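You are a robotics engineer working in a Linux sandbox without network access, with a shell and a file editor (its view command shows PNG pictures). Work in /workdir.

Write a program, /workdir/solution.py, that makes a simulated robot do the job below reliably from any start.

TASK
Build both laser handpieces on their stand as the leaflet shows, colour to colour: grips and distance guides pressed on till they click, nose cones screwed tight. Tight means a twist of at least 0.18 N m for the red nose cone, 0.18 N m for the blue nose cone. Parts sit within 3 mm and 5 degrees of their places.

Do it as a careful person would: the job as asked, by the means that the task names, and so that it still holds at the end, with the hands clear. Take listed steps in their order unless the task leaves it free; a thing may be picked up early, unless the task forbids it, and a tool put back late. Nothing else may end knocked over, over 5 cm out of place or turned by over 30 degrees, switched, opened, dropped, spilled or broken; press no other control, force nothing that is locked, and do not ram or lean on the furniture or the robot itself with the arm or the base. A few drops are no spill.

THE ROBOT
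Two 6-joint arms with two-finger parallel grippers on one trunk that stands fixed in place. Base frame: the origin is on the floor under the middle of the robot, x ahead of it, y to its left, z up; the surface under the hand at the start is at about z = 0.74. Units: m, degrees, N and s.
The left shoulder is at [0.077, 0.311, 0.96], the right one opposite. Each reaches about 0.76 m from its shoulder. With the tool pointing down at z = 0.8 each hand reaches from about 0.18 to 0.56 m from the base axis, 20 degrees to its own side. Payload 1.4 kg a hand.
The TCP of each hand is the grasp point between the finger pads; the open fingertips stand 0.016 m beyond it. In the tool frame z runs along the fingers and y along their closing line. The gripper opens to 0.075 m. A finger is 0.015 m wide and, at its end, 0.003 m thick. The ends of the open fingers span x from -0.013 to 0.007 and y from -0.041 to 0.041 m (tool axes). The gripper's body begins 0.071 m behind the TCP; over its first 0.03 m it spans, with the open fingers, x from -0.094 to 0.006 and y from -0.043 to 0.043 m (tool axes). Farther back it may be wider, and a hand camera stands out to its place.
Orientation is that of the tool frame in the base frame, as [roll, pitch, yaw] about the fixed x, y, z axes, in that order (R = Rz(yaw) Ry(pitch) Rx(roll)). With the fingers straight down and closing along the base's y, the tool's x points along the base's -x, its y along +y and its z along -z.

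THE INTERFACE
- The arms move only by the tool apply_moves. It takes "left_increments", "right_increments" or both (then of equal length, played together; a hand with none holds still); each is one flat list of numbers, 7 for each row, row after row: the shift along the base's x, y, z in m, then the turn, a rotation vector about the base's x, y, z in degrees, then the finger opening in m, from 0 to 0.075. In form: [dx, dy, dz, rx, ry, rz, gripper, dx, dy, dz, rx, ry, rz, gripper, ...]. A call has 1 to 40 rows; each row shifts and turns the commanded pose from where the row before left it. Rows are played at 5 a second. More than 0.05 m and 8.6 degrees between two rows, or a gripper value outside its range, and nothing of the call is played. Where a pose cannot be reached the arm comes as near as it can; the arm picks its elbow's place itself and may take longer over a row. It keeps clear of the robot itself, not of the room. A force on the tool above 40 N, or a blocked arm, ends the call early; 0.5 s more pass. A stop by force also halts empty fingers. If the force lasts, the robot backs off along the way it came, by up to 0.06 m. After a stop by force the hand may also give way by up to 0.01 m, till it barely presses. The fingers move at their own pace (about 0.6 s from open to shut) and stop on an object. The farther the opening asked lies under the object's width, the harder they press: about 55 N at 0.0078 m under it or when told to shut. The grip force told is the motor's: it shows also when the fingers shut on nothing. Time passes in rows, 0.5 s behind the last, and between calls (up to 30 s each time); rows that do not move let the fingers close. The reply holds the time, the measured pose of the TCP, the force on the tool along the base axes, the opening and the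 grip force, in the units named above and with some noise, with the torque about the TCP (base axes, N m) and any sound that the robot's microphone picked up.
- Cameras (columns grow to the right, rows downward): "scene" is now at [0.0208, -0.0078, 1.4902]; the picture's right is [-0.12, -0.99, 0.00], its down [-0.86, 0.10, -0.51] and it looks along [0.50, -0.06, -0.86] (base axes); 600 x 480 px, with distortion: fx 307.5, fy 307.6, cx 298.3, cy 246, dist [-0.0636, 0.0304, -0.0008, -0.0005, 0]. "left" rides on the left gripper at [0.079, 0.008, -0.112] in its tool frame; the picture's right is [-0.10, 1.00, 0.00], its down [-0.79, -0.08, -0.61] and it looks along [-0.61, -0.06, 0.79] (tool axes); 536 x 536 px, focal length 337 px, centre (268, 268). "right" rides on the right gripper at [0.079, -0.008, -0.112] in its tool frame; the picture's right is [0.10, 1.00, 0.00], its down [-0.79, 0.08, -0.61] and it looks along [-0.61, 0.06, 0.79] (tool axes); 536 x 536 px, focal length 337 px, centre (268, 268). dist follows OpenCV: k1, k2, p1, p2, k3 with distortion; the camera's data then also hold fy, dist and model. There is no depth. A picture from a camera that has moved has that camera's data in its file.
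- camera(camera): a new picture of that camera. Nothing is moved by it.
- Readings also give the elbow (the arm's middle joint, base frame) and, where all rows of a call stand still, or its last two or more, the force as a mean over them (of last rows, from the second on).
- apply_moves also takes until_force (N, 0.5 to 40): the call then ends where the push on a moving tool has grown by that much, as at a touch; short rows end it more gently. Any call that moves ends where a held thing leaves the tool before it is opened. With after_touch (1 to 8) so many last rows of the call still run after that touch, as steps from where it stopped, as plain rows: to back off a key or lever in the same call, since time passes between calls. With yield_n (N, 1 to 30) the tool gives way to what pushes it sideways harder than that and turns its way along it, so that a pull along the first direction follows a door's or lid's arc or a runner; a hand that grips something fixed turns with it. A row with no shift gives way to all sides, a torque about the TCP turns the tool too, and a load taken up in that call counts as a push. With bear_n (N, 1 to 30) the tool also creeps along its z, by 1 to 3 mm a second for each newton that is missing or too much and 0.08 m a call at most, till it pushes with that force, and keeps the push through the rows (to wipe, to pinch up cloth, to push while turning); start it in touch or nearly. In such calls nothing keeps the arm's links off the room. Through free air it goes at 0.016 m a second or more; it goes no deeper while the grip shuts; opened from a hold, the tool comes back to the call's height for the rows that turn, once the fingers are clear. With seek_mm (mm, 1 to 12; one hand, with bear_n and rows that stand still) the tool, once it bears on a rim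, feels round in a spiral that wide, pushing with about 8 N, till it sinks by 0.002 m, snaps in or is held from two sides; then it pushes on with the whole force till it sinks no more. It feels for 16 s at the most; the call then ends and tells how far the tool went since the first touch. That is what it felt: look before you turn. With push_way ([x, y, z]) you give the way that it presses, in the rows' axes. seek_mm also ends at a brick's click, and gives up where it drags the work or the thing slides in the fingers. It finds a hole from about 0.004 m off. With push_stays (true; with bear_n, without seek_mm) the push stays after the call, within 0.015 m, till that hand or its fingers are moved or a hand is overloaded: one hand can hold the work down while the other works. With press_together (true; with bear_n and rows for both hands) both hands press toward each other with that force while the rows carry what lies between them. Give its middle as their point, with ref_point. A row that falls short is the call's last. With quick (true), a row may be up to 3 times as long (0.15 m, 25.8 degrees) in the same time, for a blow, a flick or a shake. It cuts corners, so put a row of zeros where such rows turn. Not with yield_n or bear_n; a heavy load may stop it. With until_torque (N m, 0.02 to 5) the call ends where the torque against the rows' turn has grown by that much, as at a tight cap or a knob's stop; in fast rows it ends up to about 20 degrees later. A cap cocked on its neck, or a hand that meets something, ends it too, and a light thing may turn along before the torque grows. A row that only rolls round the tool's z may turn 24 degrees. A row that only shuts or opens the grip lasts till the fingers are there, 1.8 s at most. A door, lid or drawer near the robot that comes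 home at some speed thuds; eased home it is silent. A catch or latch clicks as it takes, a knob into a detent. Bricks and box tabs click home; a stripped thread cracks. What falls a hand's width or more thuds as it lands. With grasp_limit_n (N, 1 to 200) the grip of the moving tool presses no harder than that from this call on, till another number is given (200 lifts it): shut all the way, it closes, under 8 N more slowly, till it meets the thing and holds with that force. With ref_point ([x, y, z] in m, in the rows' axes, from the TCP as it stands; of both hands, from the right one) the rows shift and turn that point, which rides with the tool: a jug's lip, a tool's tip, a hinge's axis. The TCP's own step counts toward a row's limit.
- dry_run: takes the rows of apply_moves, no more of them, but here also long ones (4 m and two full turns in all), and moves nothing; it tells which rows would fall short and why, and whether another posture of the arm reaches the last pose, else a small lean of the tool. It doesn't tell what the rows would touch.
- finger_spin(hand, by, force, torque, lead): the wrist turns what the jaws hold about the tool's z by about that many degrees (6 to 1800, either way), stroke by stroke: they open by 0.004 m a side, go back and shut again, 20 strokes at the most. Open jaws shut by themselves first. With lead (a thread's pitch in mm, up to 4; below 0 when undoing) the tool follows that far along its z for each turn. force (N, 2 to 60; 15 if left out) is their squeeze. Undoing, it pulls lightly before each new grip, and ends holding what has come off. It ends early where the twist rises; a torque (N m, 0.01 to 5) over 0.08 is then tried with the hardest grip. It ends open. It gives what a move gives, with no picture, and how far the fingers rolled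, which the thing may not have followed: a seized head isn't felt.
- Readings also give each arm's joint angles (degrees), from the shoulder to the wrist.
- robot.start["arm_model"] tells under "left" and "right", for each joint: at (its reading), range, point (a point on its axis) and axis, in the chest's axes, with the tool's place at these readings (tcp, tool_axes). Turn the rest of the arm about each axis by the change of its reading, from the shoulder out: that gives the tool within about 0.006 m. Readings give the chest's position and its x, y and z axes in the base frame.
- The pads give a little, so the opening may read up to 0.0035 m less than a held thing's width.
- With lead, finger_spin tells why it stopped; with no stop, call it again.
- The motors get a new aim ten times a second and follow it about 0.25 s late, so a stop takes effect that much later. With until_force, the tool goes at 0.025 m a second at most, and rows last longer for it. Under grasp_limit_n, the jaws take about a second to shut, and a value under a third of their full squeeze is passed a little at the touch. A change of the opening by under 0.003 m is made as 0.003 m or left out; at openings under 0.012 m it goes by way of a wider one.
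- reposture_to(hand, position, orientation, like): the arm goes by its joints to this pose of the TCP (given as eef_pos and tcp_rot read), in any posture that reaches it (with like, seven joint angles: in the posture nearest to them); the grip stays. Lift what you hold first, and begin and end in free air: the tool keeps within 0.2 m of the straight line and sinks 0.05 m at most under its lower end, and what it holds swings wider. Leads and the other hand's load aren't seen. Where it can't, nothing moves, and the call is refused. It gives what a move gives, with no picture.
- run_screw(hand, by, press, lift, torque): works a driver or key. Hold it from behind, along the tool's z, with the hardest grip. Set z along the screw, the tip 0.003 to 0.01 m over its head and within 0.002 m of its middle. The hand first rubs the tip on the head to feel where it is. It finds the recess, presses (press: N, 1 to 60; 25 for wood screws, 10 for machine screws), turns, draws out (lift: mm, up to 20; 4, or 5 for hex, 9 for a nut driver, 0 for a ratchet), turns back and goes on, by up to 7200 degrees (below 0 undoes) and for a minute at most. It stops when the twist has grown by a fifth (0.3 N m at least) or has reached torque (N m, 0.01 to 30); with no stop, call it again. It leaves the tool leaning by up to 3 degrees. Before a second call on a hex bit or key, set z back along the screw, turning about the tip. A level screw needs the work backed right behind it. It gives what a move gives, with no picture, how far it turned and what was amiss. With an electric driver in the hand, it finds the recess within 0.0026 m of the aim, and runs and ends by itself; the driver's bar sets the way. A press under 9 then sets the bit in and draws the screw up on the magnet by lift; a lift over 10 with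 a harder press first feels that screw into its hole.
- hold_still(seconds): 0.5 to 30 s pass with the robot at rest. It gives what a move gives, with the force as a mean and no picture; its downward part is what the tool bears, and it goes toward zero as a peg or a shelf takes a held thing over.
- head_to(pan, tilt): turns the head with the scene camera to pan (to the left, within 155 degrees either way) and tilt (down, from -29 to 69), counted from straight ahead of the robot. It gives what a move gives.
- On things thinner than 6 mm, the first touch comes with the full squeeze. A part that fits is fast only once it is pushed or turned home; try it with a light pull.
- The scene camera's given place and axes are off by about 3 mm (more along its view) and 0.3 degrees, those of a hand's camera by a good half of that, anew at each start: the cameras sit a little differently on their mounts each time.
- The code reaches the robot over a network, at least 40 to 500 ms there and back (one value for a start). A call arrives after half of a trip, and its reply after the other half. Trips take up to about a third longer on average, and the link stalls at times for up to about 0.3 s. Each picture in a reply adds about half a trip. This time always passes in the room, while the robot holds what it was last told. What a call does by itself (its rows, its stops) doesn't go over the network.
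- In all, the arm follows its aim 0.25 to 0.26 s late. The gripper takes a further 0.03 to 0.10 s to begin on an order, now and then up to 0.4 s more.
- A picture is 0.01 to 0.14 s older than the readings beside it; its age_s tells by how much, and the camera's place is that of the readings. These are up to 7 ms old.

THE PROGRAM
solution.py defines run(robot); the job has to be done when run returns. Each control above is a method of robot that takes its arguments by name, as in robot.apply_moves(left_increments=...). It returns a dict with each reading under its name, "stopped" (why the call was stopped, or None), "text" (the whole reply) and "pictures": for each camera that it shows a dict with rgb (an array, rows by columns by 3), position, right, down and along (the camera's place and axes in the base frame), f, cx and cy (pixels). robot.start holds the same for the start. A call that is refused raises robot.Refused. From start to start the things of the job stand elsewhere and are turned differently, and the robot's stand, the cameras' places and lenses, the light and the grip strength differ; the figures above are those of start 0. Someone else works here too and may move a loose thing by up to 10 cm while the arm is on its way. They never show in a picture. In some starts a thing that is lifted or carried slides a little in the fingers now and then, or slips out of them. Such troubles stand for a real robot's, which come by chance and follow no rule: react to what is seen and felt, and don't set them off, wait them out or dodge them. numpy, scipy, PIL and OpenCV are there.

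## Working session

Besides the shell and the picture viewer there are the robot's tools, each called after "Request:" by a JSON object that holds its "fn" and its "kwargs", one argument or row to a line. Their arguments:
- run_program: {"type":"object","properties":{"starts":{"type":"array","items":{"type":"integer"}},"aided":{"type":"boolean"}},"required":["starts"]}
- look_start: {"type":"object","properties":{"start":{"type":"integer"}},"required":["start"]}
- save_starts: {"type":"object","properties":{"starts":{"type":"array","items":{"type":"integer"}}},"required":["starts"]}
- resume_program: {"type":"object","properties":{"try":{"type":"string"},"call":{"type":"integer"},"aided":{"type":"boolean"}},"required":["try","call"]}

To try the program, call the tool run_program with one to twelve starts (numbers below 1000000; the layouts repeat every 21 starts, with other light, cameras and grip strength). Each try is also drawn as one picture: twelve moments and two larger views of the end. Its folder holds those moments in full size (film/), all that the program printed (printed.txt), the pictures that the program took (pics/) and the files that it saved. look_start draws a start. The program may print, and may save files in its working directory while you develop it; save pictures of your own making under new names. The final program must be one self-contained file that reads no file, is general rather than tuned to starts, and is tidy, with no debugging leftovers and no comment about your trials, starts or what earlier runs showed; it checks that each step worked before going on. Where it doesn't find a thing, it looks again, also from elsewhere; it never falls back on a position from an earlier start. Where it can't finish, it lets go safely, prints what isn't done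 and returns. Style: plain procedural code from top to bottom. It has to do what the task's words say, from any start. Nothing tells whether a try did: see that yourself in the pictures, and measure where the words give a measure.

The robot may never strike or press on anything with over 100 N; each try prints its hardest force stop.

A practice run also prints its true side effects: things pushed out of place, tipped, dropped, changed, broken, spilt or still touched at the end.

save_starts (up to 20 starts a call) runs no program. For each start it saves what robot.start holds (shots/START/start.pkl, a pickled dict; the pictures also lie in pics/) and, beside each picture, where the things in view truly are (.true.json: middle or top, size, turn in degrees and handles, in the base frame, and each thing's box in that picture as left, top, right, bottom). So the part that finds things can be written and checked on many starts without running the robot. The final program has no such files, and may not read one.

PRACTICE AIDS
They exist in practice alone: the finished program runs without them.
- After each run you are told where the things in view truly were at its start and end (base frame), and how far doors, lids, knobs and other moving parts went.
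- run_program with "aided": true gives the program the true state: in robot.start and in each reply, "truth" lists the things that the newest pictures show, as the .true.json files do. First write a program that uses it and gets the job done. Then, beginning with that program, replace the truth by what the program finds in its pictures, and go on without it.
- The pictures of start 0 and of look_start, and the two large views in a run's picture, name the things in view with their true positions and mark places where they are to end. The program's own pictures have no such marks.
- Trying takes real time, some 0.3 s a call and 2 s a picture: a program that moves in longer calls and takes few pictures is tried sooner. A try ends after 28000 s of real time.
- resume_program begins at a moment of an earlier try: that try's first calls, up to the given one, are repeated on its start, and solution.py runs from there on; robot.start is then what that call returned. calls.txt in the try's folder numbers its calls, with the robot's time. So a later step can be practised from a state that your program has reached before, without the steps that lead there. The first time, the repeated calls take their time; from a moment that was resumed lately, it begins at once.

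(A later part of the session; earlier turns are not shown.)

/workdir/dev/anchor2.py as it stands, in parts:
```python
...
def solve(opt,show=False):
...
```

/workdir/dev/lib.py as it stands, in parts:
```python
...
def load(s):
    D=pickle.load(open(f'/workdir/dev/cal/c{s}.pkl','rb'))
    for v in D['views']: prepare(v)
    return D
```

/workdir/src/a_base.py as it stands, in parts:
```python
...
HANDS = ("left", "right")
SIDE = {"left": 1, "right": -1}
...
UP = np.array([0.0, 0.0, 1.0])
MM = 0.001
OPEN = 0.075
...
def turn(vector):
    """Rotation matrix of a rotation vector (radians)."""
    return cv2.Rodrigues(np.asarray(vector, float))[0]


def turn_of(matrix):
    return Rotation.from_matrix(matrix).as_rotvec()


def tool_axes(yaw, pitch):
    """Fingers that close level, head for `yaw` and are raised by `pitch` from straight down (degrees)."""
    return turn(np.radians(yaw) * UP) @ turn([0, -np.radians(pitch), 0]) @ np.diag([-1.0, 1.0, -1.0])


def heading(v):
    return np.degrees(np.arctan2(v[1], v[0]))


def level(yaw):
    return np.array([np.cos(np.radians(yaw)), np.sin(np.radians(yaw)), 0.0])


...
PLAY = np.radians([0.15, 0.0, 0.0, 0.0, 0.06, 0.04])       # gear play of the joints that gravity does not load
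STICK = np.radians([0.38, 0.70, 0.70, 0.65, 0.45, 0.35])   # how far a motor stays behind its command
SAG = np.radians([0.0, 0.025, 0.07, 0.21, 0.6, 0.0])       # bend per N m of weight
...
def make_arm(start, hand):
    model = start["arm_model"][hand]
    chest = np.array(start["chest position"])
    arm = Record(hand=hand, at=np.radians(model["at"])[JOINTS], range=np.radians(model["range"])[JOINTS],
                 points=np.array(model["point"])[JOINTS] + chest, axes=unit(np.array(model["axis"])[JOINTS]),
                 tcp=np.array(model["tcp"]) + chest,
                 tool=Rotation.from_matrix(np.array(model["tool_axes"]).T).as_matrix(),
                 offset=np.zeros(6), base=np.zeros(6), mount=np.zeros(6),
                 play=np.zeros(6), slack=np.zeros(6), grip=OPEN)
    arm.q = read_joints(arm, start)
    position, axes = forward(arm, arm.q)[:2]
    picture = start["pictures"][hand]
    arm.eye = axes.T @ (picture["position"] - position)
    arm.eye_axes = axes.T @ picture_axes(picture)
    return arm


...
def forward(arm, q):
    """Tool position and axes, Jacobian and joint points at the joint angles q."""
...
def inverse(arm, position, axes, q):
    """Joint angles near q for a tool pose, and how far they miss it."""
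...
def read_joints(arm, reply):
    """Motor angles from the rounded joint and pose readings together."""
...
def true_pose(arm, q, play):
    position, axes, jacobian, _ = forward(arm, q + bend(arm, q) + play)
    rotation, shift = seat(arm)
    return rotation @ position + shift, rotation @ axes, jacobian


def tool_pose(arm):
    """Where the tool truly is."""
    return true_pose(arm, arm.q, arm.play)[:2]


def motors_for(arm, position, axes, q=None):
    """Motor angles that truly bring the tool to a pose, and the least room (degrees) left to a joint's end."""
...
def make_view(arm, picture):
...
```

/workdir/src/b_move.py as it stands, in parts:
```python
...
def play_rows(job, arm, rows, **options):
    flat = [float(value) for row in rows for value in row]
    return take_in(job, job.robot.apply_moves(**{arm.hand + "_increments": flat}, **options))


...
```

```bash
cd /workdir && cat > /tmp/a.py <<'E'
exec(open('/workdir/dev/lib.py').read())
for s in (0,3):
  D=pickle.load(open(f'runs/009_start{s}/log.pkl','rb'))
  for h in HANDS:
    a=D['arms'][h];L=[l for l in D['log'] if l['hand']==h]
    for l in L:
        J=forward(a,l['q'])[2];l['tau']=-J.T@np.r_[l['rep'][h+'_contact_force'],l['rep'][h+'_ft_torque']];l['sl']=l['qc']-l['q']
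    for tags in(('free',),('down','up')):
        M=[l for l in L if l['tag'] in tags];S=np.array([l['sl'] for l in M]);T=np.array([l['tau'] for l in M])
        f=[np.polyfit(S[:,j],T[:,j],1) for j in range(6)]
        print(s,h,tags[0],'K',np.array([x[0] for x in f]),'c',np.array([x[1] for x in f]),'res',np.array([np.std(np.polyval(f[j],S[:,j])-T[:,j]) for j in range(6)]),'|tau|',np.percentile(abs(T),85,axis=0))
    if (s,h)==(0,'left'):
        for l in L:
            if l['tag']!='free': print(l['tag'],l['rep']['time'],(l['C'][0]*1000).round(0),np.array(l['rep'][h+'_eef_pos'])*1000,l['rep'][h+'_tcp_rot'],l['rep'][h+'_contact_force'],np.degrees(l['sl']),l['tau'],l['rep']['stopped'])
        for l in L:
            if l['tag'] in('until','bear','bearstay'): print(l['rep']['text'][:420].split('left_eef')[0])
E
python3 /tmp/a.py
```

```text
0 left free K [ 31.07  -5.72  55.71 -14.9   -8.36   4.5 ] c [-0.   -0.11 -0.2  -0.14  0.01  0.01] res [0.18 0.24 0.3  0.27 0.09 0.04] |tau| [0.31 0.4  0.75 0.42 0.15 0.07]
0 left down K [-22.18  67.54  87.79  -7.34   5.27  -0.43] c [-0.22  0.46 -0.23 -0.06  0.11 -0.03] res [0.14 0.23 0.29 0.22 0.08 0.03] |tau| [0.28 2.07 0.82 0.35 0.17 0.06]
go 3.8 [400. 400. 900.] [401.2 401.3 903.1] [-179.7, 45.0, -160.1] [0.5, 0.9, 2.0] [ 0.42  0.07  0.7  -0.71  0.67  0.38] [ 0.24  0.67  0.91  0.38 -0.11  0.04] None
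go 67.0 [330. 420. 790.] [334.5 419.3 791.7] [179.9, 35.4, -159.7] [-0.4, -1.2, 2.2] [-0.75 -0.15  0.54  0.06 -0.7  -0.87] [-0.26  0.41  0.11 -0.02  0.16 -0.07] None
down 68.2 [330. 420. 786.] [333.2 419.8 787.1] [179.8, 35.2, -159.7] [0.7, -0.2, 2.1] [-0.55 -0.15  0.49 -0.1  -0.64 -0.68] [-0.1   0.66  0.72  0.32  0.06 -0.05] None
down 69.5 [330. 420. 782.] [332.9 420.  783.4] [179.8, 35.3, -159.8] [1.1, 0.0, 1.7] [-0.51 -0.01  0.35  0.02 -0.63 -0.62] [-0.11  0.6   0.78  0.34  0.05 -0.02] None
down 70.7 [330. 420. 778.] [333.2 419.9 779. ] [179.7, 35.2, -159.8] [0.3, 0.0, 1.4] [-0.55 -0.14  0.43  0.01 -0.66 -0.59] [-0.02  0.42  0.42  0.19  0.01 -0.02] None
down 71.9 [330. 420. 774.] [332.9 419.9 775.1] [179.7, 35.2, -159.8] [0.3, 0.8, 1.4] [-0.53 -0.08  0.42 -0.07 -0.66 -0.58] [ 0.19  0.49  0.57  0.27 -0.11  0.02] None
down 73.2 [330. 420. 770.] [332.4 419.9 771.1] [179.7, 35.2, -159.8] [0.0, 0.2, 1.0] [-0.48  0.    0.3  -0.04 -0.64 -0.56] [ 0.11  0.25  0.21  0.08 -0.07 -0.04] None
down 74.4 [330. 420. 766.] [332.7 420.2 767.8] [179.7, 35.2, -159.8] [-0.2, -0.6, 1.3] [-0.46  0.16  0.46 -0.4  -0.64 -0.55] [-0.12  0.23  0.04 -0.01  0.07 -0.04] None
down 75.7 [330. 420. 762.] [333.3 420.4 764.6] [179.7, 35.2, -159.8] [0.7, -0.8, 1.7] [-0.47  0.35  0.58 -0.65 -0.64 -0.56] [-0.28  0.48  0.45  0.19  0.17 -0.07] None
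down 77.0 [330. 420. 758.] [332.8 420.5 760. ] [179.7, 35.3, -159.8] [0.6, -0.6, 1.1] [-0.37  0.25  0.41 -0.34 -0.55 -0.47] [-0.2   0.35  0.34  0.16  0.11 -0.06] None
down 78.2 [330. 420. 754.] [332.5 420.6 755. ] [179.7, 35.3, -159.8] [0.0, -0.8, 1.6] [-0.34 -0.03  0.28  0.11 -0.56 -0.46] [-0.18  0.33  0.11  0.04  0.09 -0.06] None
down 79.4 [330. 420. 750.] [332.6 421.1 751.5] [179.7, 35.3, -159.8] [0.7, 0.2, 1.0] [-0.25  0.11  0.37 -0.13 -0.53 -0.37] [-0.01  0.35  0.45  0.19 -0.04  0.01] None
down 80.7 [330. 420. 746.] [332.2 421.1 748.7] [179.7, 35.3, -159.8] [-0.5, -1.5, 4.2] [-0.23  0.54  0.3  -0.49 -0.53 -0.36] [-0.34  0.86  0.22  0.12  0.24 -0.09] None
down 82.0 [330. 420. 742.] [332.3 421.1 748.3] [179.7, 35.6, -159.8] [-6.0, -3.7, 15.0] [-0.23  1.64  0.01 -0.95 -0.52 -0.37] [-0.28  2.62 -0.48 -0.05  0.21 -0.06] None
down 83.2 [330. 420. 738.] [332.4 420.7 748.1] [179.7, 36.1, -159.9] [-11.4, -5.2, 24.4] [-0.31  2.8  -0.4  -1.26 -0.51 -0.37] [-0.05  4.09 -1.25 -0.21  0.09 -0.02] None
down 84.4 [330. 420. 734.] [332.3 420.9 747.7] [179.6, 36.6, -159.8] [-15.6, -6.7, 31.1] [-0.26  3.89 -0.91 -1.29 -0.54 -0.46] [ 0.05  5.03 -2.06 -0.38  0.05 -0.  ] None
up 85.7 [330. 420. 738.] [332.3 420.6 747.8] [179.6, 36.6, -159.9] [-12.4, -5.1, 23.0] [-0.3   2.64 -0.91 -0.07 -0.52 -0.43] [ 0.1   3.6  -1.84 -0.41 -0.01  0.01] None
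up 86.9 [330. 420. 742.] [332. 421. 748.] [179.8, 36.6, -159.7] [-8.8, -4.7, 15.0] [-0.12  1.39 -0.92  1.17 -0.33 -0.39] [-0.21  2.14 -1.71 -0.49  0.15 -0.04] None
up 88.2 [330. 420. 746.] [332.1 420.9 748.5] [179.8, 36.0, -159.7] [-3.9, -1.6, 5.7] [-0.15  0.37 -0.41  1.11 -0.36 -0.44] [ 0.06  0.74 -0.82 -0.28 -0.04 -0.  ] None
up 89.5 [330. 420. 750.] [332.1 421.  748.7] [179.9, 35.5, -159.6] [0.4, -1.5, -1.3] [-0.12 -0.76  0.04  1.26 -0.34 -0.4 ] [-0.44 -0.31 -0.26 -0.09  0.19 -0.04] None
up 90.7 [330. 420. 754.] [328.6 419.4 749.8] [-180.0, 34.6, -159.6] [-0.2, -1.4, -1.9] [-0.12 -1.1  -0.04  0.73 -0.34 -0.43] [-0.34 -0.67 -0.7  -0.35  0.2  -0.07] None
up 92.0 [330. 420. 758.] [329.  419.8 754.5] [-180.0, 34.7, -159.6] [-0.1, -0.8, -1.7] [-0.07 -0.96 -0.06  0.75 -0.3  -0.36] [-0.21 -0.56 -0.53 -0.27  0.1  -0.02] None
up 93.2 [330. 420. 762.] [329.  419.2 758.9] [-180.0, 34.8, -159.6] [0.0, -0.2, -1.3] [-0.17 -0.81 -0.16  0.76 -0.32 -0.46] [-0.04 -0.35 -0.27 -0.12 -0.01  0.  ] None
up 94.4 [330. 420. 766.] [328.2 418.6 762.9] [180.0, 34.6, -159.6] [-0.4, -1.1, -1.7] [-0.2  -0.66 -0.29  0.6  -0.32 -0.47] [-0.25 -0.64 -0.73 -0.36  0.11 -0.02] None
up 95.7 [330. 420. 770.] [328.4 418.9 767.1] [180.0, 34.7, -159.6] [-0.7, -0.4, -1.1] [-0.18 -0.61 -0.33  0.69 -0.33 -0.46] [-0.03 -0.44 -0.58 -0.28  0.01  0.01] None
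up 96.9 [330. 420. 774.] [327.6 418.  769.8] [180.0, 34.6, -159.7] [-0.4, -0.3, -1.3] [-0.27 -0.81 -0.53  0.97 -0.33 -0.46] [-0.03 -0.42 -0.47 -0.21  0.01  0.  ] None
up 98.2 [330. 420. 778.] [328.  418.2 774.6] [180.0, 34.6, -159.7] [0.3, -0.1, -1.5] [-0.27 -0.6  -0.38  0.59 -0.33 -0.45] [-0.05 -0.3  -0.17 -0.04  0.03 -0.02] None
up 99.5 [330. 420. 782.] [327.6 418.  778. ] [180.0, 34.5, -159.7] [-0.2, -0.4, -1.8] [-0.27 -0.72 -0.49  0.78 -0.33 -0.46] [-0.09 -0.5  -0.51 -0.2   0.03  0.01] None
up 100.7 [330. 420. 786.] [328.8 419.1 781.8] [-180.0, 34.6, -159.6] [-0.3, -0.5, -1.2] [-0.17 -0.99 -0.2   0.81 -0.33 -0.46] [-0.05 -0.38 -0.46 -0.2   0.03 -0.06] None
up 102.0 [330. 420. 790.] [328.8 419.  785.5] [-180.0, 34.6, -159.6] [-0.8, -1.0, -1.0] [-0.19 -1.06 -0.27  0.96 -0.33 -0.46] [-0.15 -0.46 -0.72 -0.34  0.09 -0.05] None
until 105.4 [330. 420. 690.] [332.  421.1 748.7] [179.9, 35.6, -159.6] [-1.1, -1.0, 0.4] [ -0.05  19.16  -1.51 -16.99  -0.26  -0.38] [-0.12 -0.1  -0.48 -0.18  0.04 -0.02] stopped in row 14 (left hand): the force on the tool changed by as much as was asked; the commanded pose now lies on the row's line, as far along as the tool got
zero 106.4 [330. 420. 690.] [332.  420.9 748.7] [179.9, 35.6, -159.8] [-0.9, -0.5, -0.4] [ -0.08  19.18  -1.5  -17.06  -0.21  -0.26] [ 0.05 -0.28 -0.49 -0.22 -0.07 -0.05] None
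zero 107.5 [330. 420. 690.] [332.  420.9 748.7] [179.9, 35.6, -159.8] [0.2, -1.0, -0.8] [ -0.08  19.18  -1.5  -17.06  -0.21  -0.26] [-0.26 -0.17 -0.16 -0.04  0.14 -0.07] None
bear 110.1 [330. 420. 690.] [331.6 421.2 747.6] [179.8, 36.5, -159.8] [-13.5, -6.8, 27.7] [ -0.02  18.68  -2.4  -14.76  -0.24  -0.25] [-0.2   4.49 -1.81 -0.33  0.2  -0.07] None
zero 111.2 [330. 420. 690.] [331.6 421.1 747.6] [179.8, 36.5, -159.8] [-13.5, -6.4, 27.5] [ -0.    18.68  -2.41 -14.76  -0.18  -0.25] [-0.1   4.46 -1.78 -0.33  0.13 -0.03] None
bearstay 113.8 [330. 420. 690.] [331.5 421.1 747.8] [179.9, 36.5, -159.8] [-9.6, -4.9, 17.6] [  0.04  18.77  -2.41 -14.86  -0.11  -0.23] [-0.14  2.68 -1.61 -0.4   0.14 -0.07] None
zero 114.9 [330. 420. 690.] [331.5 421.2 747.8] [179.9, 36.5, -159.8] [-9.7, -5.1, 18.8] [  0.05  18.76  -2.41 -14.86  -0.12  -0.22] [-0.19  2.96 -1.48 -0.32  0.16 -0.06] None
lift 117.1 [330. 420. 810.] [328.9 418.2 853.1] [-179.9, 34.4, -159.9] [-0.5, 0.3, -1.3] [ -0.31   8.96   5.14 -14.67  -0.22  -0.33] [ 0.15 -0.37 -0.5  -0.18 -0.09  0.01] None
time: 105.4

time: 110.1

time: 113.8

0 right free K [ 32.46  -6.1   55.51 -18.68  -7.69   6.26] c [-0.01 -0.06  0.07 -0.08  0.02 -0.01] res [0.16 0.26 0.34 0.3  0.09 0.04] |tau| [0.3  0.4  0.82 0.46 0.14 0.07]
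0 right down K [-11.79  72.2   43.74  -0.45  12.4    1.88] c [-0.13 -0.11  0.25 -0.01  0.11 -0.03] res [0.16 0.54 0.33 0.17 0.09 0.03] |tau| [0.29 3.38 0.62 0.22 0.17 0.07]
3 left free K [ 35.24  -1.86  50.18 -20.45  -8.1    4.93] c [-0.02 -0.06 -0.13 -0.13  0.   -0.01] res [0.18 0.26 0.28 0.26 0.09 0.04] |tau| [0.36 0.39 0.8  0.46 0.17 0.07]
3 left down K [-6.56 69.39 62.64 -4.45 -2.61 -0.94] c [-0.09  0.19 -0.08 -0.04  0.06 -0.04] res [0.18 0.31 0.27 0.2  0.1  0.04] |tau| [0.31 2.62 0.74 0.31 0.17 0.07]
3 right free K [ 25.38  -6.23  61.99 -25.74  -5.53   3.96] c [ 0.   -0.13 -0.14 -0.18  0.01  0.01] res [0.18 0.29 0.34 0.31 0.08 0.04] |tau| [0.29 0.48 0.97 0.56 0.13 0.07]
3 right down K [-40.5   74.62  59.74  -1.95  -0.68   5.31] c [-0.17  0.13 -0.05 -0.02  0.05 -0.01] res [0.13 0.25 0.21 0.18 0.06 0.03] |tau| [0.2  2.6  0.58 0.25 0.11 0.07]
```

```bash
cd /workdir && cat > /tmp/body.py <<'E'
import pickle
def run(robot):
    job=Record(robot=robot,arms={h:make_arm(robot.start,h) for h in HANDS});log=[]
    for h in HANDS:
        a=job.arms[h];s=SIDE[h];C=list(forward(a,a.q)[:2])
        def go(tag,rows,**o):
            for r in rows: C[0]=C[0]+r[:3];C[1]=turn(np.radians(r[3:6]))@C[1]
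            rep=play_rows(job,a,rows,**o)
            log.append(dict(tag=tag,hand=h,q=a.q.copy(),qc=inverse(a,C[0],C[1],a.q)[0],C=list(C),rep={k:v for k,v in rep.items() if k not in('pictures','truth')}))
            return rep
        def to(tag,p,R,n): return go(tag,[np.r_[(p-C[0])/n,np.degrees(turn_of(R@C[1].T))/n,0.0]]*n+[np.zeros(7)]*1)
        Z=[np.zeros(7)]*1
        to('go',np.array([0.40,s*0.4,0.9]),tool_axes(s*20,45),14)
        to('go',np.array([0.34,s*0.42,0.78]),tool_axes(s*20,40),8)
        for i in range(40):
            r=go('down',[np.r_[0,0,-0.003,0,0,0,0]]+Z)
            if r[h+'_contact_force'][2]>5 or r['stopped']: break
        q0=a.q.copy();J=forward(a,q0)[2];K=np.array([80,80,80,40,40,40.])
        for F in [(0,0,z) for z in (4,8,12,16,20,24,28,32,24,16)]+[(0,y,20) for y in (0,4,8,4,0,-4,-8,-4,0)]+[(0,0,z) for z in (12,8,4,0)]:
            f=F[2]*UP+F[1]*level(s*20+90)
            r=to('F%d,%d'%F[1:],*forward(a,q0-J[:3].T@f/K)[:2],2)
            if r['stopped']: break
        go('lift',[np.r_[0,0,0.02,0,0,0,0]]*6+Z)
    pickle.dump(dict(log=log,arms=job.arms),open('log.pkl','wb'))
E
cat src/a_base.py src/b_move.py /tmp/body.py > solution.py
```

```text
(no output)
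```

Request:
{"fn": "run_program", "kwargs": {
  "starts": [3],
  "aided": true
}}

```text
start 3: the program ran to its end; ended at 107 s after 69 calls; force stops 0; side effects: none; picture: runs/010_start3/film.png
truly, at the start (base frame, m): handpiece stand middle [0.446, 0.066, 0.762], turned -76.0 degrees; red focus lens middle [0.48, -0.145, 0.757], turned -90.0 degrees; tip lens middle [0.525, -0.165, 0.752], turned -90.0 degrees; blue focus lens middle [0.48, -0.235, 0.757], turned -90.0 degrees; tip lens middle [0.525, -0.215, 0.752], turned -90.0 degrees; red handpiece grip middle [0.565, 0.286, 0.792], turned -88.0 degrees; red nose cone middle [0.483, 0.374, 0.77], turned -88.0 degrees; red distance guide middle [0.57, -0.248, 0.771], turned -90.0 degrees; blue handpiece grip middle [0.563, 0.376, 0.792], turned -88.0 degrees; blue nose cone middle [0.485, 0.284, 0.77], turned -88.0 degrees; blue distance guide middle [0.57, -0.132, 0.771], turned -90.0 degrees; grip tray middle [0.524, 0.33, 0.747], turned -88.0 degrees; optics tray middle [0.525, -0.19, 0.747], turned -90.0 degrees
truly, at the end (base frame, m): handpiece stand middle [0.446, 0.066, 0.762], turned -76.0 degrees; red focus lens middle [0.48, -0.145, 0.757], turned -90.0 degrees; tip lens middle [0.525, -0.165, 0.752], turned -90.0 degrees; blue focus lens middle [0.48, -0.235, 0.757], turned -90.0 degrees; tip lens middle [0.525, -0.215, 0.752], turned -90.0 degrees; red handpiece grip middle [0.565, 0.286, 0.792], turned -88.0 degrees; red nose cone middle [0.483, 0.374, 0.77], turned -88.0 degrees; red distance guide middle [0.57, -0.248, 0.771], turned -90.0 degrees; blue handpiece grip middle [0.563, 0.376, 0.792], turned -88.0 degrees; blue nose cone middle [0.485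, 0.284, 0.77], turned -88.0 degrees; blue distance guide middle [0.57, -0.132, 0.771], turned -90.0 degrees; grip tray middle [0.524, 0.33, 0.747], turned -88.0 degrees; optics tray middle [0.525, -0.19, 0.747], turned -90.0 degrees
```

```bash
cd /workdir && cat > /tmp/a.py <<'E'
exec(open('/workdir/dev/lib.py').read())
for s in (3,):
  D=pickle.load(open(f'runs/010_start{s}/log.pkl','rb'))
  for h in HANDS:
    a=D['arms'][h];L=[l for l in D['log'] if l['hand']==h]
    for l in L:
        J=forward(a,l['q'])[2];l['tau']=-J.T@np.r_[l['rep'][h+'_contact_force'],l['rep'][h+'_ft_torque']];l['sl']=l['qc']-l['q']
    M=[l for l in L if l['tag'][0]=='F'];S=np.array([l['sl'] for l in M]);T=np.array([l['tau'] for l in M])
    f=[np.polyfit(S[:,j],T[:,j],1) for j in range(6)]
    print(s,h,'K',np.array([x[0] for x in f]),'c',np.array([x[1] for x in f]),'res',np.array([np.std(np.polyval(f[j],S[:,j])-T[:,j]) for j in range(6)]))
    if h=='left':
        for l in M: print(l['tag'],np.array(l['rep'][h+'_eef_pos'])*1000,l['rep'][h+'_tcp_rot'],l['rep'][h+'_contact_force'],np.degrees(l['sl']),l['tau'],l['rep']['stopped'] or '')
E
python3 /tmp/a.py
```

```text
3 left K [37.75 26.66 -1.33 11.57  9.37 13.65] c [ 0.06  0.78 -0.21 -0.71 -0.05 -0.01] res [0.19 0.46 1.32 0.52 0.12 0.02]
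F0,4 [342.8 421.7 757.9] [179.7, 40.4, -160.2] [-1.8, -1.2, 5.2] [-0.05  0.81  0.36  1.1   0.   -0.02] [-0.12  1.1   0.12  0.22  0.07 -0.01] 
F0,8 [342.4 421.2 757.1] [179.6, 40.3, -160.3] [-1.1, -0.1, 6.4] [-0.15  1.48  0.89  1.88 -0.08 -0.02] [ 0.12  1.61  0.79  0.54 -0.05  0.02] 
F0,12 [341.7 421.3 756.7] [179.6, 40.8, -160.3] [-0.8, -0.8, 11.0] [-0.05  2.04  0.86  3.96  0.01  0.05] [-0.08  2.88  1.64  1.08  0.07 -0.06] 
F0,16 [341.4 421.5 756.5] [179.6, 40.8, -160.2] [-0.7, -1.4, 10.5] [-0.    2.79  1.35  4.85  0.01  0.04] [-0.31  2.74  1.5   1.02  0.2  -0.05] 
F0,20 [341.4 421.5 756.5] [179.6, 40.8, -160.2] [-0.9, -0.3, 11.8] [-0.    3.62  1.93  5.55  0.03  0.04] [ 0.05  3.14  1.85  1.21 -0.01 -0.01] 
F0,24 [341.4 421.5 756.5] [179.6, 40.8, -160.2] [-1.2, -1.2, 10.8] [0.03 4.44 2.5  6.24 0.11 0.05] [-0.22  2.75  1.39  0.98  0.12  0.03] 
F0,28 [341.4 421.5 756.5] [179.6, 40.8, -160.2] [-1.3, -0.8, 11.7] [0.03 5.27 3.08 6.94 0.13 0.05] [-0.06  3.01  1.59  1.1   0.05  0.  ] 
F0,32 [341.4 421.5 756.5] [179.6, 40.9, -160.2] [-1.8, -1.5, 12.1] [0.03 6.1  3.64 7.66 0.14 0.  ] [-0.17  2.98  1.34  0.99  0.11 -0.03] 
F0,24 [342.1 421.5 756.9] [179.6, 41.0, -160.2] [-5.9, -2.2, 13.6] [-0.01  4.46  2.52  6.37  0.12  0.03] [ 0.12  2.62 -0.15  0.36 -0.02 -0.01] 
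F0,16 [343.4 421.  757.5] [179.6, 40.6, -160.4] [-11.0, -3.9, 16.3] [-0.23  3.03  1.91  3.88 -0.   -0.02] [ 0.22  2.26 -2.07 -0.53 -0.04 -0.  ] 
F0,20 [342.7 421.6 757. ] [179.7, 40.6, -160.2] [-8.6, -3.1, 15.1] [0.   3.78 2.46 4.58 0.18 0.04] [ 0.19  2.43 -1.18 -0.14 -0.05 -0.01] 
F4,20 [343.2 419.9 756.9] [179.8, 40.6, -160.4] [-8.1, -1.4, 15.3] [ 0.6   3.8   2.5   4.75 -0.7   0.22] [ 0.58  2.65 -0.69  0.06 -0.26  0.05] 
F8,20 [343.6 419.4 757. ] [179.9, 40.6, -160.5] [-9.4, 0.2, 15.8] [ 1.35  3.87  2.64  4.76 -1.68  0.41] [ 1.2   2.69 -0.83  0.01 -0.58  0.12] 
F4,20 [343.4 419.9 757. ] [179.6, 40.6, -160.6] [-7.0, -1.7, 16.6] [ 0.48  3.81  2.52  4.75 -0.88  0.25] [ 0.4   3.2  -0.04  0.4  -0.19  0.03] 
F0,20 [342.6 421.9 757.2] [179.5, 40.5, -160.3] [-8.6, -2.9, 13.9] [-0.04  3.83  2.49  4.47  0.01  0.07] [ 0.27  2.13 -1.34 -0.24 -0.14  0.01] 
F-4,20 [342.5 423.2 757.3] [179.6, 40.6, -160.1] [-6.7, -4.5, 13.7] [-0.6   3.76  2.41  4.49  1.15 -0.09] [-0.47  2.28 -0.92 -0.05  0.27 -0.04] 
F-8,20 [342.2 423.8 757. ] [-179.9, 40.6, -159.7] [-6.9, -3.8, 14.3] [-1.09  3.65  2.34  4.4   2.6  -0.35] [-0.25  2.39 -0.83 -0.03  0.26 -0.08] 
F-4,20 [342.2 422.9 757.1] [-179.7, 40.6, -159.7] [-6.9, -4.0, 13.9] [-0.29  3.75  2.42  4.38  1.76 -0.17] [-0.33  2.3  -0.9  -0.06  0.27 -0.04] 
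F0,20 [342.9 421.2 757.1] [-179.5, 40.6, -159.8] [-8.5, -2.6, 14.3] [ 0.31  3.79  2.51  4.47  0.89 -0.04] [ 0.29  2.28 -1.18 -0.16 -0.04 -0.02] 
F0,12 [343.8 421.6 757.7] [-179.6, 40.5, -159.9] [-12.2, -4.4, 17.5] [ 0.29  2.26  1.67  2.58  0.83 -0.01] [ 0.19  2.37 -2.39 -0.67  0.03  0.01] 
F0,8 [344.3 421.5 758. ] [-179.5, 40.3, -160.0] [-11.0, -3.9, 12.9] [0.24 1.53 1.36 1.35 0.84 0.02] [ 0.26  1.26 -2.77 -1.02 -0.06 -0.03] 
F0,4 [372.7 434.7 771.6] [179.6, 46.0, -160.5] [-1.4, 0.4, 0.0] [ 0.22 -0.35  3.28  4.97  0.68  0.08] [ 0.3  -0.22 -0.5  -0.23 -0.14  0.04] 
F0,0 [381.  438.7 777.7] [179.2, 47.9, -160.7] [-1.0, -0.1, 0.3] [ 0.17 -1.12  3.36  5.47  0.48  0.06] [ 0.1  -0.1  -0.36 -0.17 -0.03  0.01] 
3 right K [38.92 32.09 -2.16 10.79 11.21 15.03] c [ 0.17  0.79 -0.34 -0.72 -0.02  0.02] res [0.2  0.46 1.42 0.59 0.12 0.04]
```

```bash
cd /workdir && cat > /tmp/a.py <<'E'
exec(open('/workdir/dev/lib.py').read())
D=pickle.load(open(f'runs/010_start3/log.pkl','rb'));h='left'
a=D['arms'][h];L=[l for l in D['log'] if l['hand']==h]
for l in L:
    if l['tag'][0] in 'Fl':
        p,r=forward(a,l['q'])[:2]
        print(l['tag'],l['rep']['time'],(l['C'][0]-p)*1000,np.degrees(turn_of(l['C'][1]@r.T)),[x for x in l['rep']['text'].split('\n') if not x.startswith(('left_','right_','time','chest','head'))], [k for k in l['rep'] if not k.startswith(('left_','right_','time','chest','head','text','stopped'))])
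E
python3 /tmp/a.py; sed -n 12,20p runs/010_start3/calls.txt | cut -c1-300
```

```text
F0,4 19.7 [-9.08 -3.78 -7.47] [-0.92  2.07  0.03] ["left joints allow a turn about the tool's z of: [120.0, -130.0]"] ["left joints allow a turn about the tool's z of"]
F0,8 21.2 [-18.13  -7.48 -13.78] [-1.78  3.86  0.09] ["left joints allow a turn about the tool's z of: [120.0, -130.0]"] ["left joints allow a turn about the tool's z of"]
F0,12 22.7 [-27.07 -11.89 -20.01] [-2.83  6.26  0.1 ] ["left joints allow a turn about the tool's z of: [120.0, -120.0]"] ["left joints allow a turn about the tool's z of"]
F0,16 24.0 [-36.58 -16.42 -26.06] [-3.7   8.2   0.04] ["left hand out of reach, approached as far as the arm can: row 2 (row 2: the arm would meet the robot's body; short by 0.003 m and 1.0 degrees)", "left joints allow a turn about the tool's z of: [0.0, -110.0]"] ['left hand out of reach, approached as far as the arm can', "left joints allow a turn about the tool's z of"]
F0,20 25.1 [-46.55 -20.84 -31.94] [-4.54 10.12  0.05] ["left hand out of reach, approached as far as the arm can: row 1 (row 1: the arm would meet the robot's body; short by 0.006 m and 1.0 degrees)", "left joints allow a turn about the tool's z of: [0.0, -110.0]"] ['left hand out of reach, approached as far as the arm can', "left joints allow a turn about the tool's z of"]
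F0,24 26.3 [-56.66 -25.31 -37.42] [-5.35 12.06  0.08] ["left hand out of reach, approached as far as the arm can: row 1 (row 1: the arm would meet the robot's body; short by 0.006 m and 1.0 degrees)", "left joints allow a turn about the tool's z of: [0.0, -110.0]"] ['left hand out of reach, approached as far as the arm can', "left joints allow a turn about the tool's z of"]
F0,28 27.4 [-66.91 -29.85 -42.49] [-6.19 13.97  0.09] ["left hand out of reach, approached as far as the arm can: row 1 (row 1: the arm would meet the robot's body; short by 0.006 m and 1.0 degrees)", "left joints allow a turn about the tool's z of: [0.0, -110.0]"] ['left hand out of reach, approached as far as the arm can', "left joints allow a turn about the tool's z of"]
F0,32 28.5 [-77.31 -34.43 -47.18] [-7.03 15.92  0.05] ["left hand out of reach, approached as far as the arm can: row 1 (row 1: the arm would meet the robot's body; short by 0.006 m and 1.0 degrees)", "left joints allow a turn about the tool's z of: [0.0, -110.0]"] ['left hand out of reach, approached as far as the arm can', "left joints allow a turn about the tool's z of"]
F0,24 30.1 [-57.35 -25.35 -37.83] [-5.39 12.21  0.1 ] ["left joints allow a turn about the tool's z of: [120.0, -130.0]"] ["left joints allow a turn about the tool's z of"]
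F0,16 31.5 [-38.55 -15.92 -27.05] [-3.58  8.05  0.22] ["left joints allow a turn about the tool's z of: [120.0, -130.0]"] ["left joints allow a turn about the tool's z of"]
F0,20 33.1 [-47.82 -20.95 -32.52] [-4.32  9.92  0.14] ["left joints allow a turn about the tool's z of: [120.0, -130.0]"] ["left joints allow a turn about the tool's z of"]
F4,20 34.6 [-46.92 -26.12 -32.84] [-5.07  9.86 -0.82] ["left joints allow a turn about the tool's z of: [120.0, -130.0]"] ["left joints allow a turn about the tool's z of"]
F8,20 36.1 [-46.08 -32.49 -33.32] [-5.92  9.75 -1.97] ["left joints allow a turn about the tool's z of: [120.0, -130.0]"] ["left joints allow a turn about the tool's z of"]
F4,20 37.6 [-47.12 -26.11 -32.93] [-5.22  9.82 -0.78] ["left joints allow a turn about the tool's z of: [120.0, -130.0]"] ["left joints allow a turn about the tool's z of"]
F0,20 39.1 [-47.71 -21.25 -32.66] [-4.45  9.84  0.09] ["left joints allow a turn about the tool's z of: [120.0, -130.0]"] ["left joints allow a turn about the tool's z of"]
F-4,20 40.7 [-49.19 -15.69 -32.32] [-3.56 10.09  1.19] ["left joints allow a turn about the tool's z of: [120.0, -130.0]"] ["left joints allow a turn about the tool's z of"]
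F-8,20 42.2 [-50.64  -9.47 -31.56] [-2.36 10.37  2.3 ] ["left joints allow a turn about the tool's z of: [120.0, -130.0]"] ["left joints allow a turn about the tool's z of"]
F-4,20 43.8 [-48.95 -15.39 -32.12] [-3.05 10.21  1.16] ["left joints allow a turn about the tool's z of: [120.0, -130.0]"] ["left joints allow a turn about the tool's z of"]
F0,20 45.4 [-48.06 -20.54 -32.6 ] [-3.75 10.13  0.17] ["left joints allow a turn about the tool's z of: [120.0, -130.0]"] ["left joints allow a turn about the tool's z of"]
F0,12 46.9 [-29.17 -12.18 -21.01] [-2.07  6.2   0.2 ] ["left joints allow a turn about the tool's z of: [120.0, -130.0]"] ["left joints allow a turn about the tool's z of"]
F0,8 48.4 [-20.07  -7.77 -14.6 ] [-1.15  4.13  0.3 ] ["left joints allow a turn about the tool's z of: [120.0, -120.0]"] ["left joints allow a turn about the tool's z of"]
F0,4 49.9 [-38.91 -16.8  -21.21] [-2.84  7.39  0.29] ["left joints allow a turn about the tool's z of: [120.0, -120.0]"] ["left joints allow a turn about the tool's z of"]
F0,0 51.5 [-37.99 -16.75 -19.8 ] [-2.9   7.16  0.21] ["left joints allow a turn about the tool's z of: [120.0, -120.0]"] ["left joints allow a turn about the tool's z of"]
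lift 53.9 [-41.78 -16.94 -17.29] [-3.05  7.56  0.21] ["left joints allow a turn about the tool's z of: [120.0, -120.0]"] ["left joints allow a turn about the tool's z of"]
12 19.7 s apply_moves
13 21.2 s apply_moves
14 22.7 s apply_moves
15 24.0 s apply_moves
16 25.1 s apply_moves
17 26.3 s apply_moves
18 27.4 s apply_moves
19 28.5 s apply_moves
20 30.1 s apply_moves
```

```bash
cd /workdir && cat > src/b_move.py <<'E'


# ---------------------------------------------------------------- moving

def take_in(job, reply):
    """Keeps the arms' state in step with a reply."""
    job.reply = reply
    for arm in job.arms.values():
        q = read_joints(arm, reply)
        arm.moved, arm.q = q - arm.q, q
        arm.play = np.clip(arm.play - arm.moved, -PLAY, PLAY)
    return reply


def send(job, arm, commands, pace=0.035, rest=0, **options):
    """Leads the motors' command through the given joint angles, by `pace` metres a row at most."""
    rows, (p0, r0) = [], forward(arm, arm.command)[:2]
    for command in commands:
        p1, r1 = forward(arm, command)[:2]
        shift, spin = p1 - p0, np.degrees(turn_of(r1 @ r0.T))
        count = int(max(np.linalg.norm(shift) / pace, np.linalg.norm(spin) / 7)) + 1
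        rows += [np.r_[shift / count, spin / count, arm.grip]] * count
        p0, r0 = p1, r1
    rows += [np.r_[np.zeros(6), arm.grip]] * rest
    arm.command = commands[-1]
    for first in range(0, len(rows), 40):
        flat = [float(value) for row in rows[first:first + 40] for value in row]
        reply = take_in(job, job.robot.apply_moves(**{arm.hand + "_increments": flat}, **options))
        if reply["stopped"] or "out of reach" in reply["text"]:
            arm.command = arm.q
            return False
    return True


def move(job, arm, position, axes, pace=0.035, rest=0):
    """One straight move of the tool through free air."""
    goal = motors_for(arm, position, axes)[0]
    far = np.abs(goal - arm.q) > np.radians(0.3)
    arm.way = np.where(far, np.sign(goal - arm.q), arm.way)
    return send(job, arm, [goal + arm.way * (STICK + PLAY)], pace, rest)


def nudge(job, arm, own, goal, axes, depth=1.0):
    """One small step that brings the point `own` (tool frame) toward `goal`.

    Friction makes a joint that turns back imprecise, so the step prefers joints that keep their way."""
    position, now, jacobian = true_pose(arm, arm.q, arm.play)
    jacobian[:3] += np.cross(jacobian[3:].T, now @ own).T
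    weight = np.array([1, 1, depth, 0.05, 0.05, 0.015])
    miss, jacobian = weight * np.r_[goal - position - now @ own, turn_of(axes @ now.T)], weight[:, None] * jacobian
    options = []
    for free in itertools.product((0, 1), repeat=6):
        part = jacobian * free
        step = np.linalg.solve(part.T @ part + 2e-4 * np.eye(6), part.T @ miss)
        options.append((np.sum((part @ step - miss) ** 2) + MM ** 2 * np.sum(step * arm.way < 0), step))
    step = min(options, key=lambda option: option[0])[1]
    back = step * arm.way < 0
    arm.way = np.where(back, -arm.way, arm.way)
    lead = (arm.command - arm.q) * arm.way
    extra = np.where(back, np.maximum(BACK * STICK - lead, 0), 0) + (step != 0) * (PLAY + arm.play * arm.way)
    return send(job, arm, [arm.command + GAIN * step + arm.way * extra], 0.01, rest=REST)

BACK, GAIN, REST = 0.5, 1.0, 0

def set_grip(job, arm, opening, **options):
    arm.grip = opening
    return send(job, arm, [arm.command], rest=1, **options)


def look(job, arm):
    return make_view(arm, job.robot.camera(camera=arm.hand)["pictures"][arm.hand])


SURVEY = [(0.40, 0.40, 0.98, 5, 5), (0.42, 0.22, 0.96, -10, 10), (0.40, 0.04, 0.97, -35, 15),
          (0.44, 0.04, 0.94, -10, 45), (0.42, 0.12, 0.92, -55, 40), (0.42, 0.28, 0.92, 0, 45),
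          (0.42, 0.40, 0.93, -40, 30)]


def survey(job, arm):
    views, side = [], SIDE[arm.hand]
    for x, y, z, yaw, pitch in SURVEY:
        move(job, arm, np.array([x, side * y, z]), tool_axes(side * yaw, pitch), rest=1)
        views.append(look(job, arm))
    return views
E
python3 - <<'E'
s=open('src/a_base.py').read()
s=s.replace("slack=np.zeros(6), grip=OPEN)\n    arm.q = read_joints(arm, start)","way=np.ones(6), grip=OPEN)\n    arm.q = arm.command = read_joints(arm, start)")
s=s.replace("STICK = np.radians([0.38, 0.70, 0.70, 0.65, 0.45, 0.35])","STICK = np.radians([0.38, 0.55, 0.50, 0.55, 0.45, 0.35])")
open('src/a_base.py','w').write(s)
E
cat > /tmp/body.py <<'E'
import pickle
def run(robot):
    global BACK,GAIN,REST
    job=Record(robot=robot,arms={h:make_arm(robot.start,h) for h in HANDS});log=[]
    rng=np.random.default_rng(int(robot.start['left_eef_pos'][0]*1e4))
    own=np.array([0,0,0.016])
    for h in HANDS:
        a=job.arms[h];s=SIDE[h]
        for BACK,GAIN,REST in ((0.5,1,0),(0.5,1,1),(0.0,1,0),(0.5,0.7,0),(1.0,0.8,0),(0.2,0.8,1)):
            p=np.array([rng.uniform(.42,.5),s*rng.uniform(-0.05,0.15),0.89]);R=tool_axes(heading(p-a.points[0])+rng.uniform(-20,20),rng.uniform(25,45))
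            move(job,a,p+0.07*UP,R);move(job,a,p+0.02*UP,R,rest=1)
            g=p+R@own+np.r_[rng.normal(0,0.001,2),0]
            for i,z in enumerate([15,11,8,6,5,4,3,2,2,2,2,-1,-4,-7]):
                c0=a.command.copy();nudge(job,a,own,g+z*MM*UP,R,0.4)
                t,r=tool_pose(a)
                log.append(dict(par=(BACK,GAIN,REST),i=i,h=h,e=tool_axes(heading(p-a.points[0]),0).T@(t+r@own-g-z*MM*UP),r=turn_of(r@R.T),dc=a.command-c0,dq=a.moved,sl=a.command-a.q,way=a.way.copy(),t=job.reply['time']))
        move(job,a,np.array([0.35,s*0.35,0.97]),tool_axes(0,20))
    pickle.dump(log,open('log.pkl','wb'))
E
cat src/a_base.py src/b_move.py /tmp/body.py > solution.py
```

```text
(no output)
```

Request:
{"fn": "run_program", "kwargs": {
  "starts": [0,3,6],
  "aided": true
}}

```text
start 0: the program ran to its end; ended at 198 s after 194 calls; force stops 0; side effects: none; picture: runs/011_start0/film.png
truly, at the start (base frame, m): handpiece stand middle [0.516, 0.048, 0.762], turned 168.0 degrees; red focus lens middle [0.48, -0.195, 0.757], turned -90.0 degrees; tip lens middle [0.525, -0.215, 0.752], turned -90.0 degrees; blue focus lens middle [0.48, -0.285, 0.757], turned -90.0 degrees; tip lens middle [0.525, -0.265, 0.752], turned -90.0 degrees; red handpiece grip middle [0.565, 0.215, 0.792], turned -90.0 degrees; red nose cone middle [0.485, 0.305, 0.77], turned -90.0 degrees; red distance guide middle [0.57, -0.298, 0.771], turned -90.0 degrees; blue handpiece grip middle [0.565, 0.305, 0.792], turned -90.0 degrees; blue nose cone middle [0.485, 0.215, 0.77], turned -90.0 degrees; blue distance guide middle [0.57, -0.182, 0.771], turned -90.0 degrees; grip tray middle [0.525, 0.26, 0.747], turned -90.0 degrees; optics tray middle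 [0.525, -0.24, 0.747], turned -90.0 degrees
truly, at the end (base frame, m): handpiece stand middle [0.516, 0.048, 0.762], turned 168.0 degrees; red focus lens middle [0.48, -0.195, 0.757], turned -90.0 degrees; tip lens middle [0.525, -0.215, 0.752], turned -90.0 degrees; blue focus lens middle [0.48, -0.285, 0.757], turned -90.0 degrees; tip lens middle [0.525, -0.265, 0.752], turned -90.0 degrees; red handpiece grip middle [0.565, 0.215, 0.792], turned -90.0 degrees; red nose cone middle [0.485, 0.305, 0.77], turned -90.0 degrees; red distance guide middle [0.57, -0.298, 0.771], turned -90.0 degrees; blue handpiece grip middle [0.565, 0.305, 0.792], turned -90.0 degrees; blue nose cone middle [0.485, 0.215, 0.77], turned -90.0 degrees; blue distance guide middle [0.57, -0.182, 0.771], turned -90.0 degrees; optics tray middle [0.525, -0.24, 0.747], turned -90.0 degrees; grip tray middle [0.525, 0.26, 0.747], turned -90.0 degrees

start 3: the program ran to its end; ended at 250 s after 194 calls; force stops 0; side effects: none; picture: runs/011_start3/film.png
truly, at the start (base frame, m): handpiece stand middle [0.446, 0.066, 0.762], turned -76.0 degrees; red focus lens middle [0.48, -0.145, 0.757], turned -90.0 degrees; tip lens middle [0.525, -0.165, 0.752], turned -90.0 degrees; blue focus lens middle [0.48, -0.235, 0.757], turned -90.0 degrees; tip lens middle [0.525, -0.215, 0.752], turned -90.0 degrees; red handpiece grip middle [0.565, 0.286, 0.792], turned -88.0 degrees; red nose cone middle [0.483, 0.374, 0.77], turned -88.0 degrees; red distance guide middle [0.57, -0.248, 0.771], turned -90.0 degrees; blue handpiece grip middle [0.563, 0.376, 0.792], turned -88.0 degrees; blue nose cone middle [0.485, 0.284, 0.77], turned -88.0 degrees; blue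 distance guide middle [0.57, -0.132, 0.771], turned -90.0 degrees; grip tray middle [0.524, 0.33, 0.747], turned -88.0 degrees; optics tray middle [0.525, -0.19, 0.747], turned -90.0 degrees
truly, at the end (base frame, m): handpiece stand middle [0.446, 0.066, 0.762], turned -76.0 degrees; red focus lens middle [0.48, -0.145, 0.757], turned -90.0 degrees; tip lens middle [0.525, -0.165, 0.752], turned -90.0 degrees; blue focus lens middle [0.48, -0.235, 0.757], turned -90.0 degrees; tip lens middle [0.525, -0.215, 0.752], turned -90.0 degrees; red handpiece grip middle [0.565, 0.286, 0.792], turned -88.0 degrees; red nose cone middle [0.483, 0.374, 0.77], turned -88.0 degrees; red distance guide middle [0.57, -0.248, 0.771], turned -90.0 degrees; blue handpiece grip middle [0.563, 0.376, 0.792], turned -88.0 degrees; blue nose cone middle [0.485, 0.284, 0.77], turned -88.0 degrees; blue distance guide middle [0.57, -0.132, 0.771], turned -90.0 degrees; grip tray middle [0.524, 0.33, 0.747], turned -88.0 degrees; optics tray middle [0.525, -0.19, 0.747], turned -90.0 degrees

start 6: the program ran to its end; ended at 216 s after 194 calls; force stops 0; side effects: none; picture: runs/011_start6/film.png
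truly, at the start (base frame, m): handpiece stand middle [0.493, -0.038, 0.762], turned -91.0 degrees; red focus lens middle [0.43, -0.245, 0.757], turned -90.0 degrees; tip lens middle [0.475, -0.265, 0.752], turned -90.0 degrees; blue focus lens middle [0.43, -0.335, 0.757], turned -90.0 degrees; tip lens middle [0.475, -0.315, 0.752], turned -90.0 degrees; red handpiece grip middle [0.518, 0.181, 0.792], turned -89.0 degrees; red nose cone middle [0.437, 0.27, 0.77], turned -89.0 degrees; red distance guide middle [0.52, -0.348, 0.771], turned -90.0 degrees; blue handpiece grip middle [0.517, 0.271, 0.792], turned -89.0 degrees; blue nose cone middle [0.438, 0.18, 0.77], turned -89.0 degrees; blue distance guide middle [0.52, -0.232, 0.771], turned -90.0 degrees; optics tray middle [0.475, -0.29, 0.747], turned -90.0 degrees; grip tray middle [0.478, 0.225, 0.747], turned -89.0 degrees; handpiece leaflet middle [0.704, -0.019, 0.873], turned -85.0 degrees
truly, at the end (base frame, m): handpiece stand middle [0.493, -0.038, 0.762], turned -91.0 degrees; red focus lens middle [0.43, -0.245, 0.757], turned -90.0 degrees; tip lens middle [0.475, -0.265, 0.752], turned -90.0 degrees; blue focus lens middle [0.43, -0.335, 0.757], turned -90.0 degrees; tip lens middle [0.475, -0.315, 0.752], turned -90.0 degrees; red handpiece grip middle [0.518, 0.181, 0.792], turned -89.0 degrees; red nose cone middle [0.437, 0.27, 0.77], turned -89.0 degrees; red distance guide middle [0.52, -0.348, 0.771], turned -90.0 degrees; blue handpiece grip middle [0.517, 0.271, 0.792], turned -89.0 degrees; blue nose cone middle [0.438, 0.18, 0.77], turned -89.0 degrees; blue distance guide middle [0.52, -0.232, 0.771], turned -90.0 degrees; optics tray middle [0.475, -0.29, 0.747], turned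 -90.0 degrees; grip tray middle [0.478, 0.225, 0.747], turned -89.0 degrees
```

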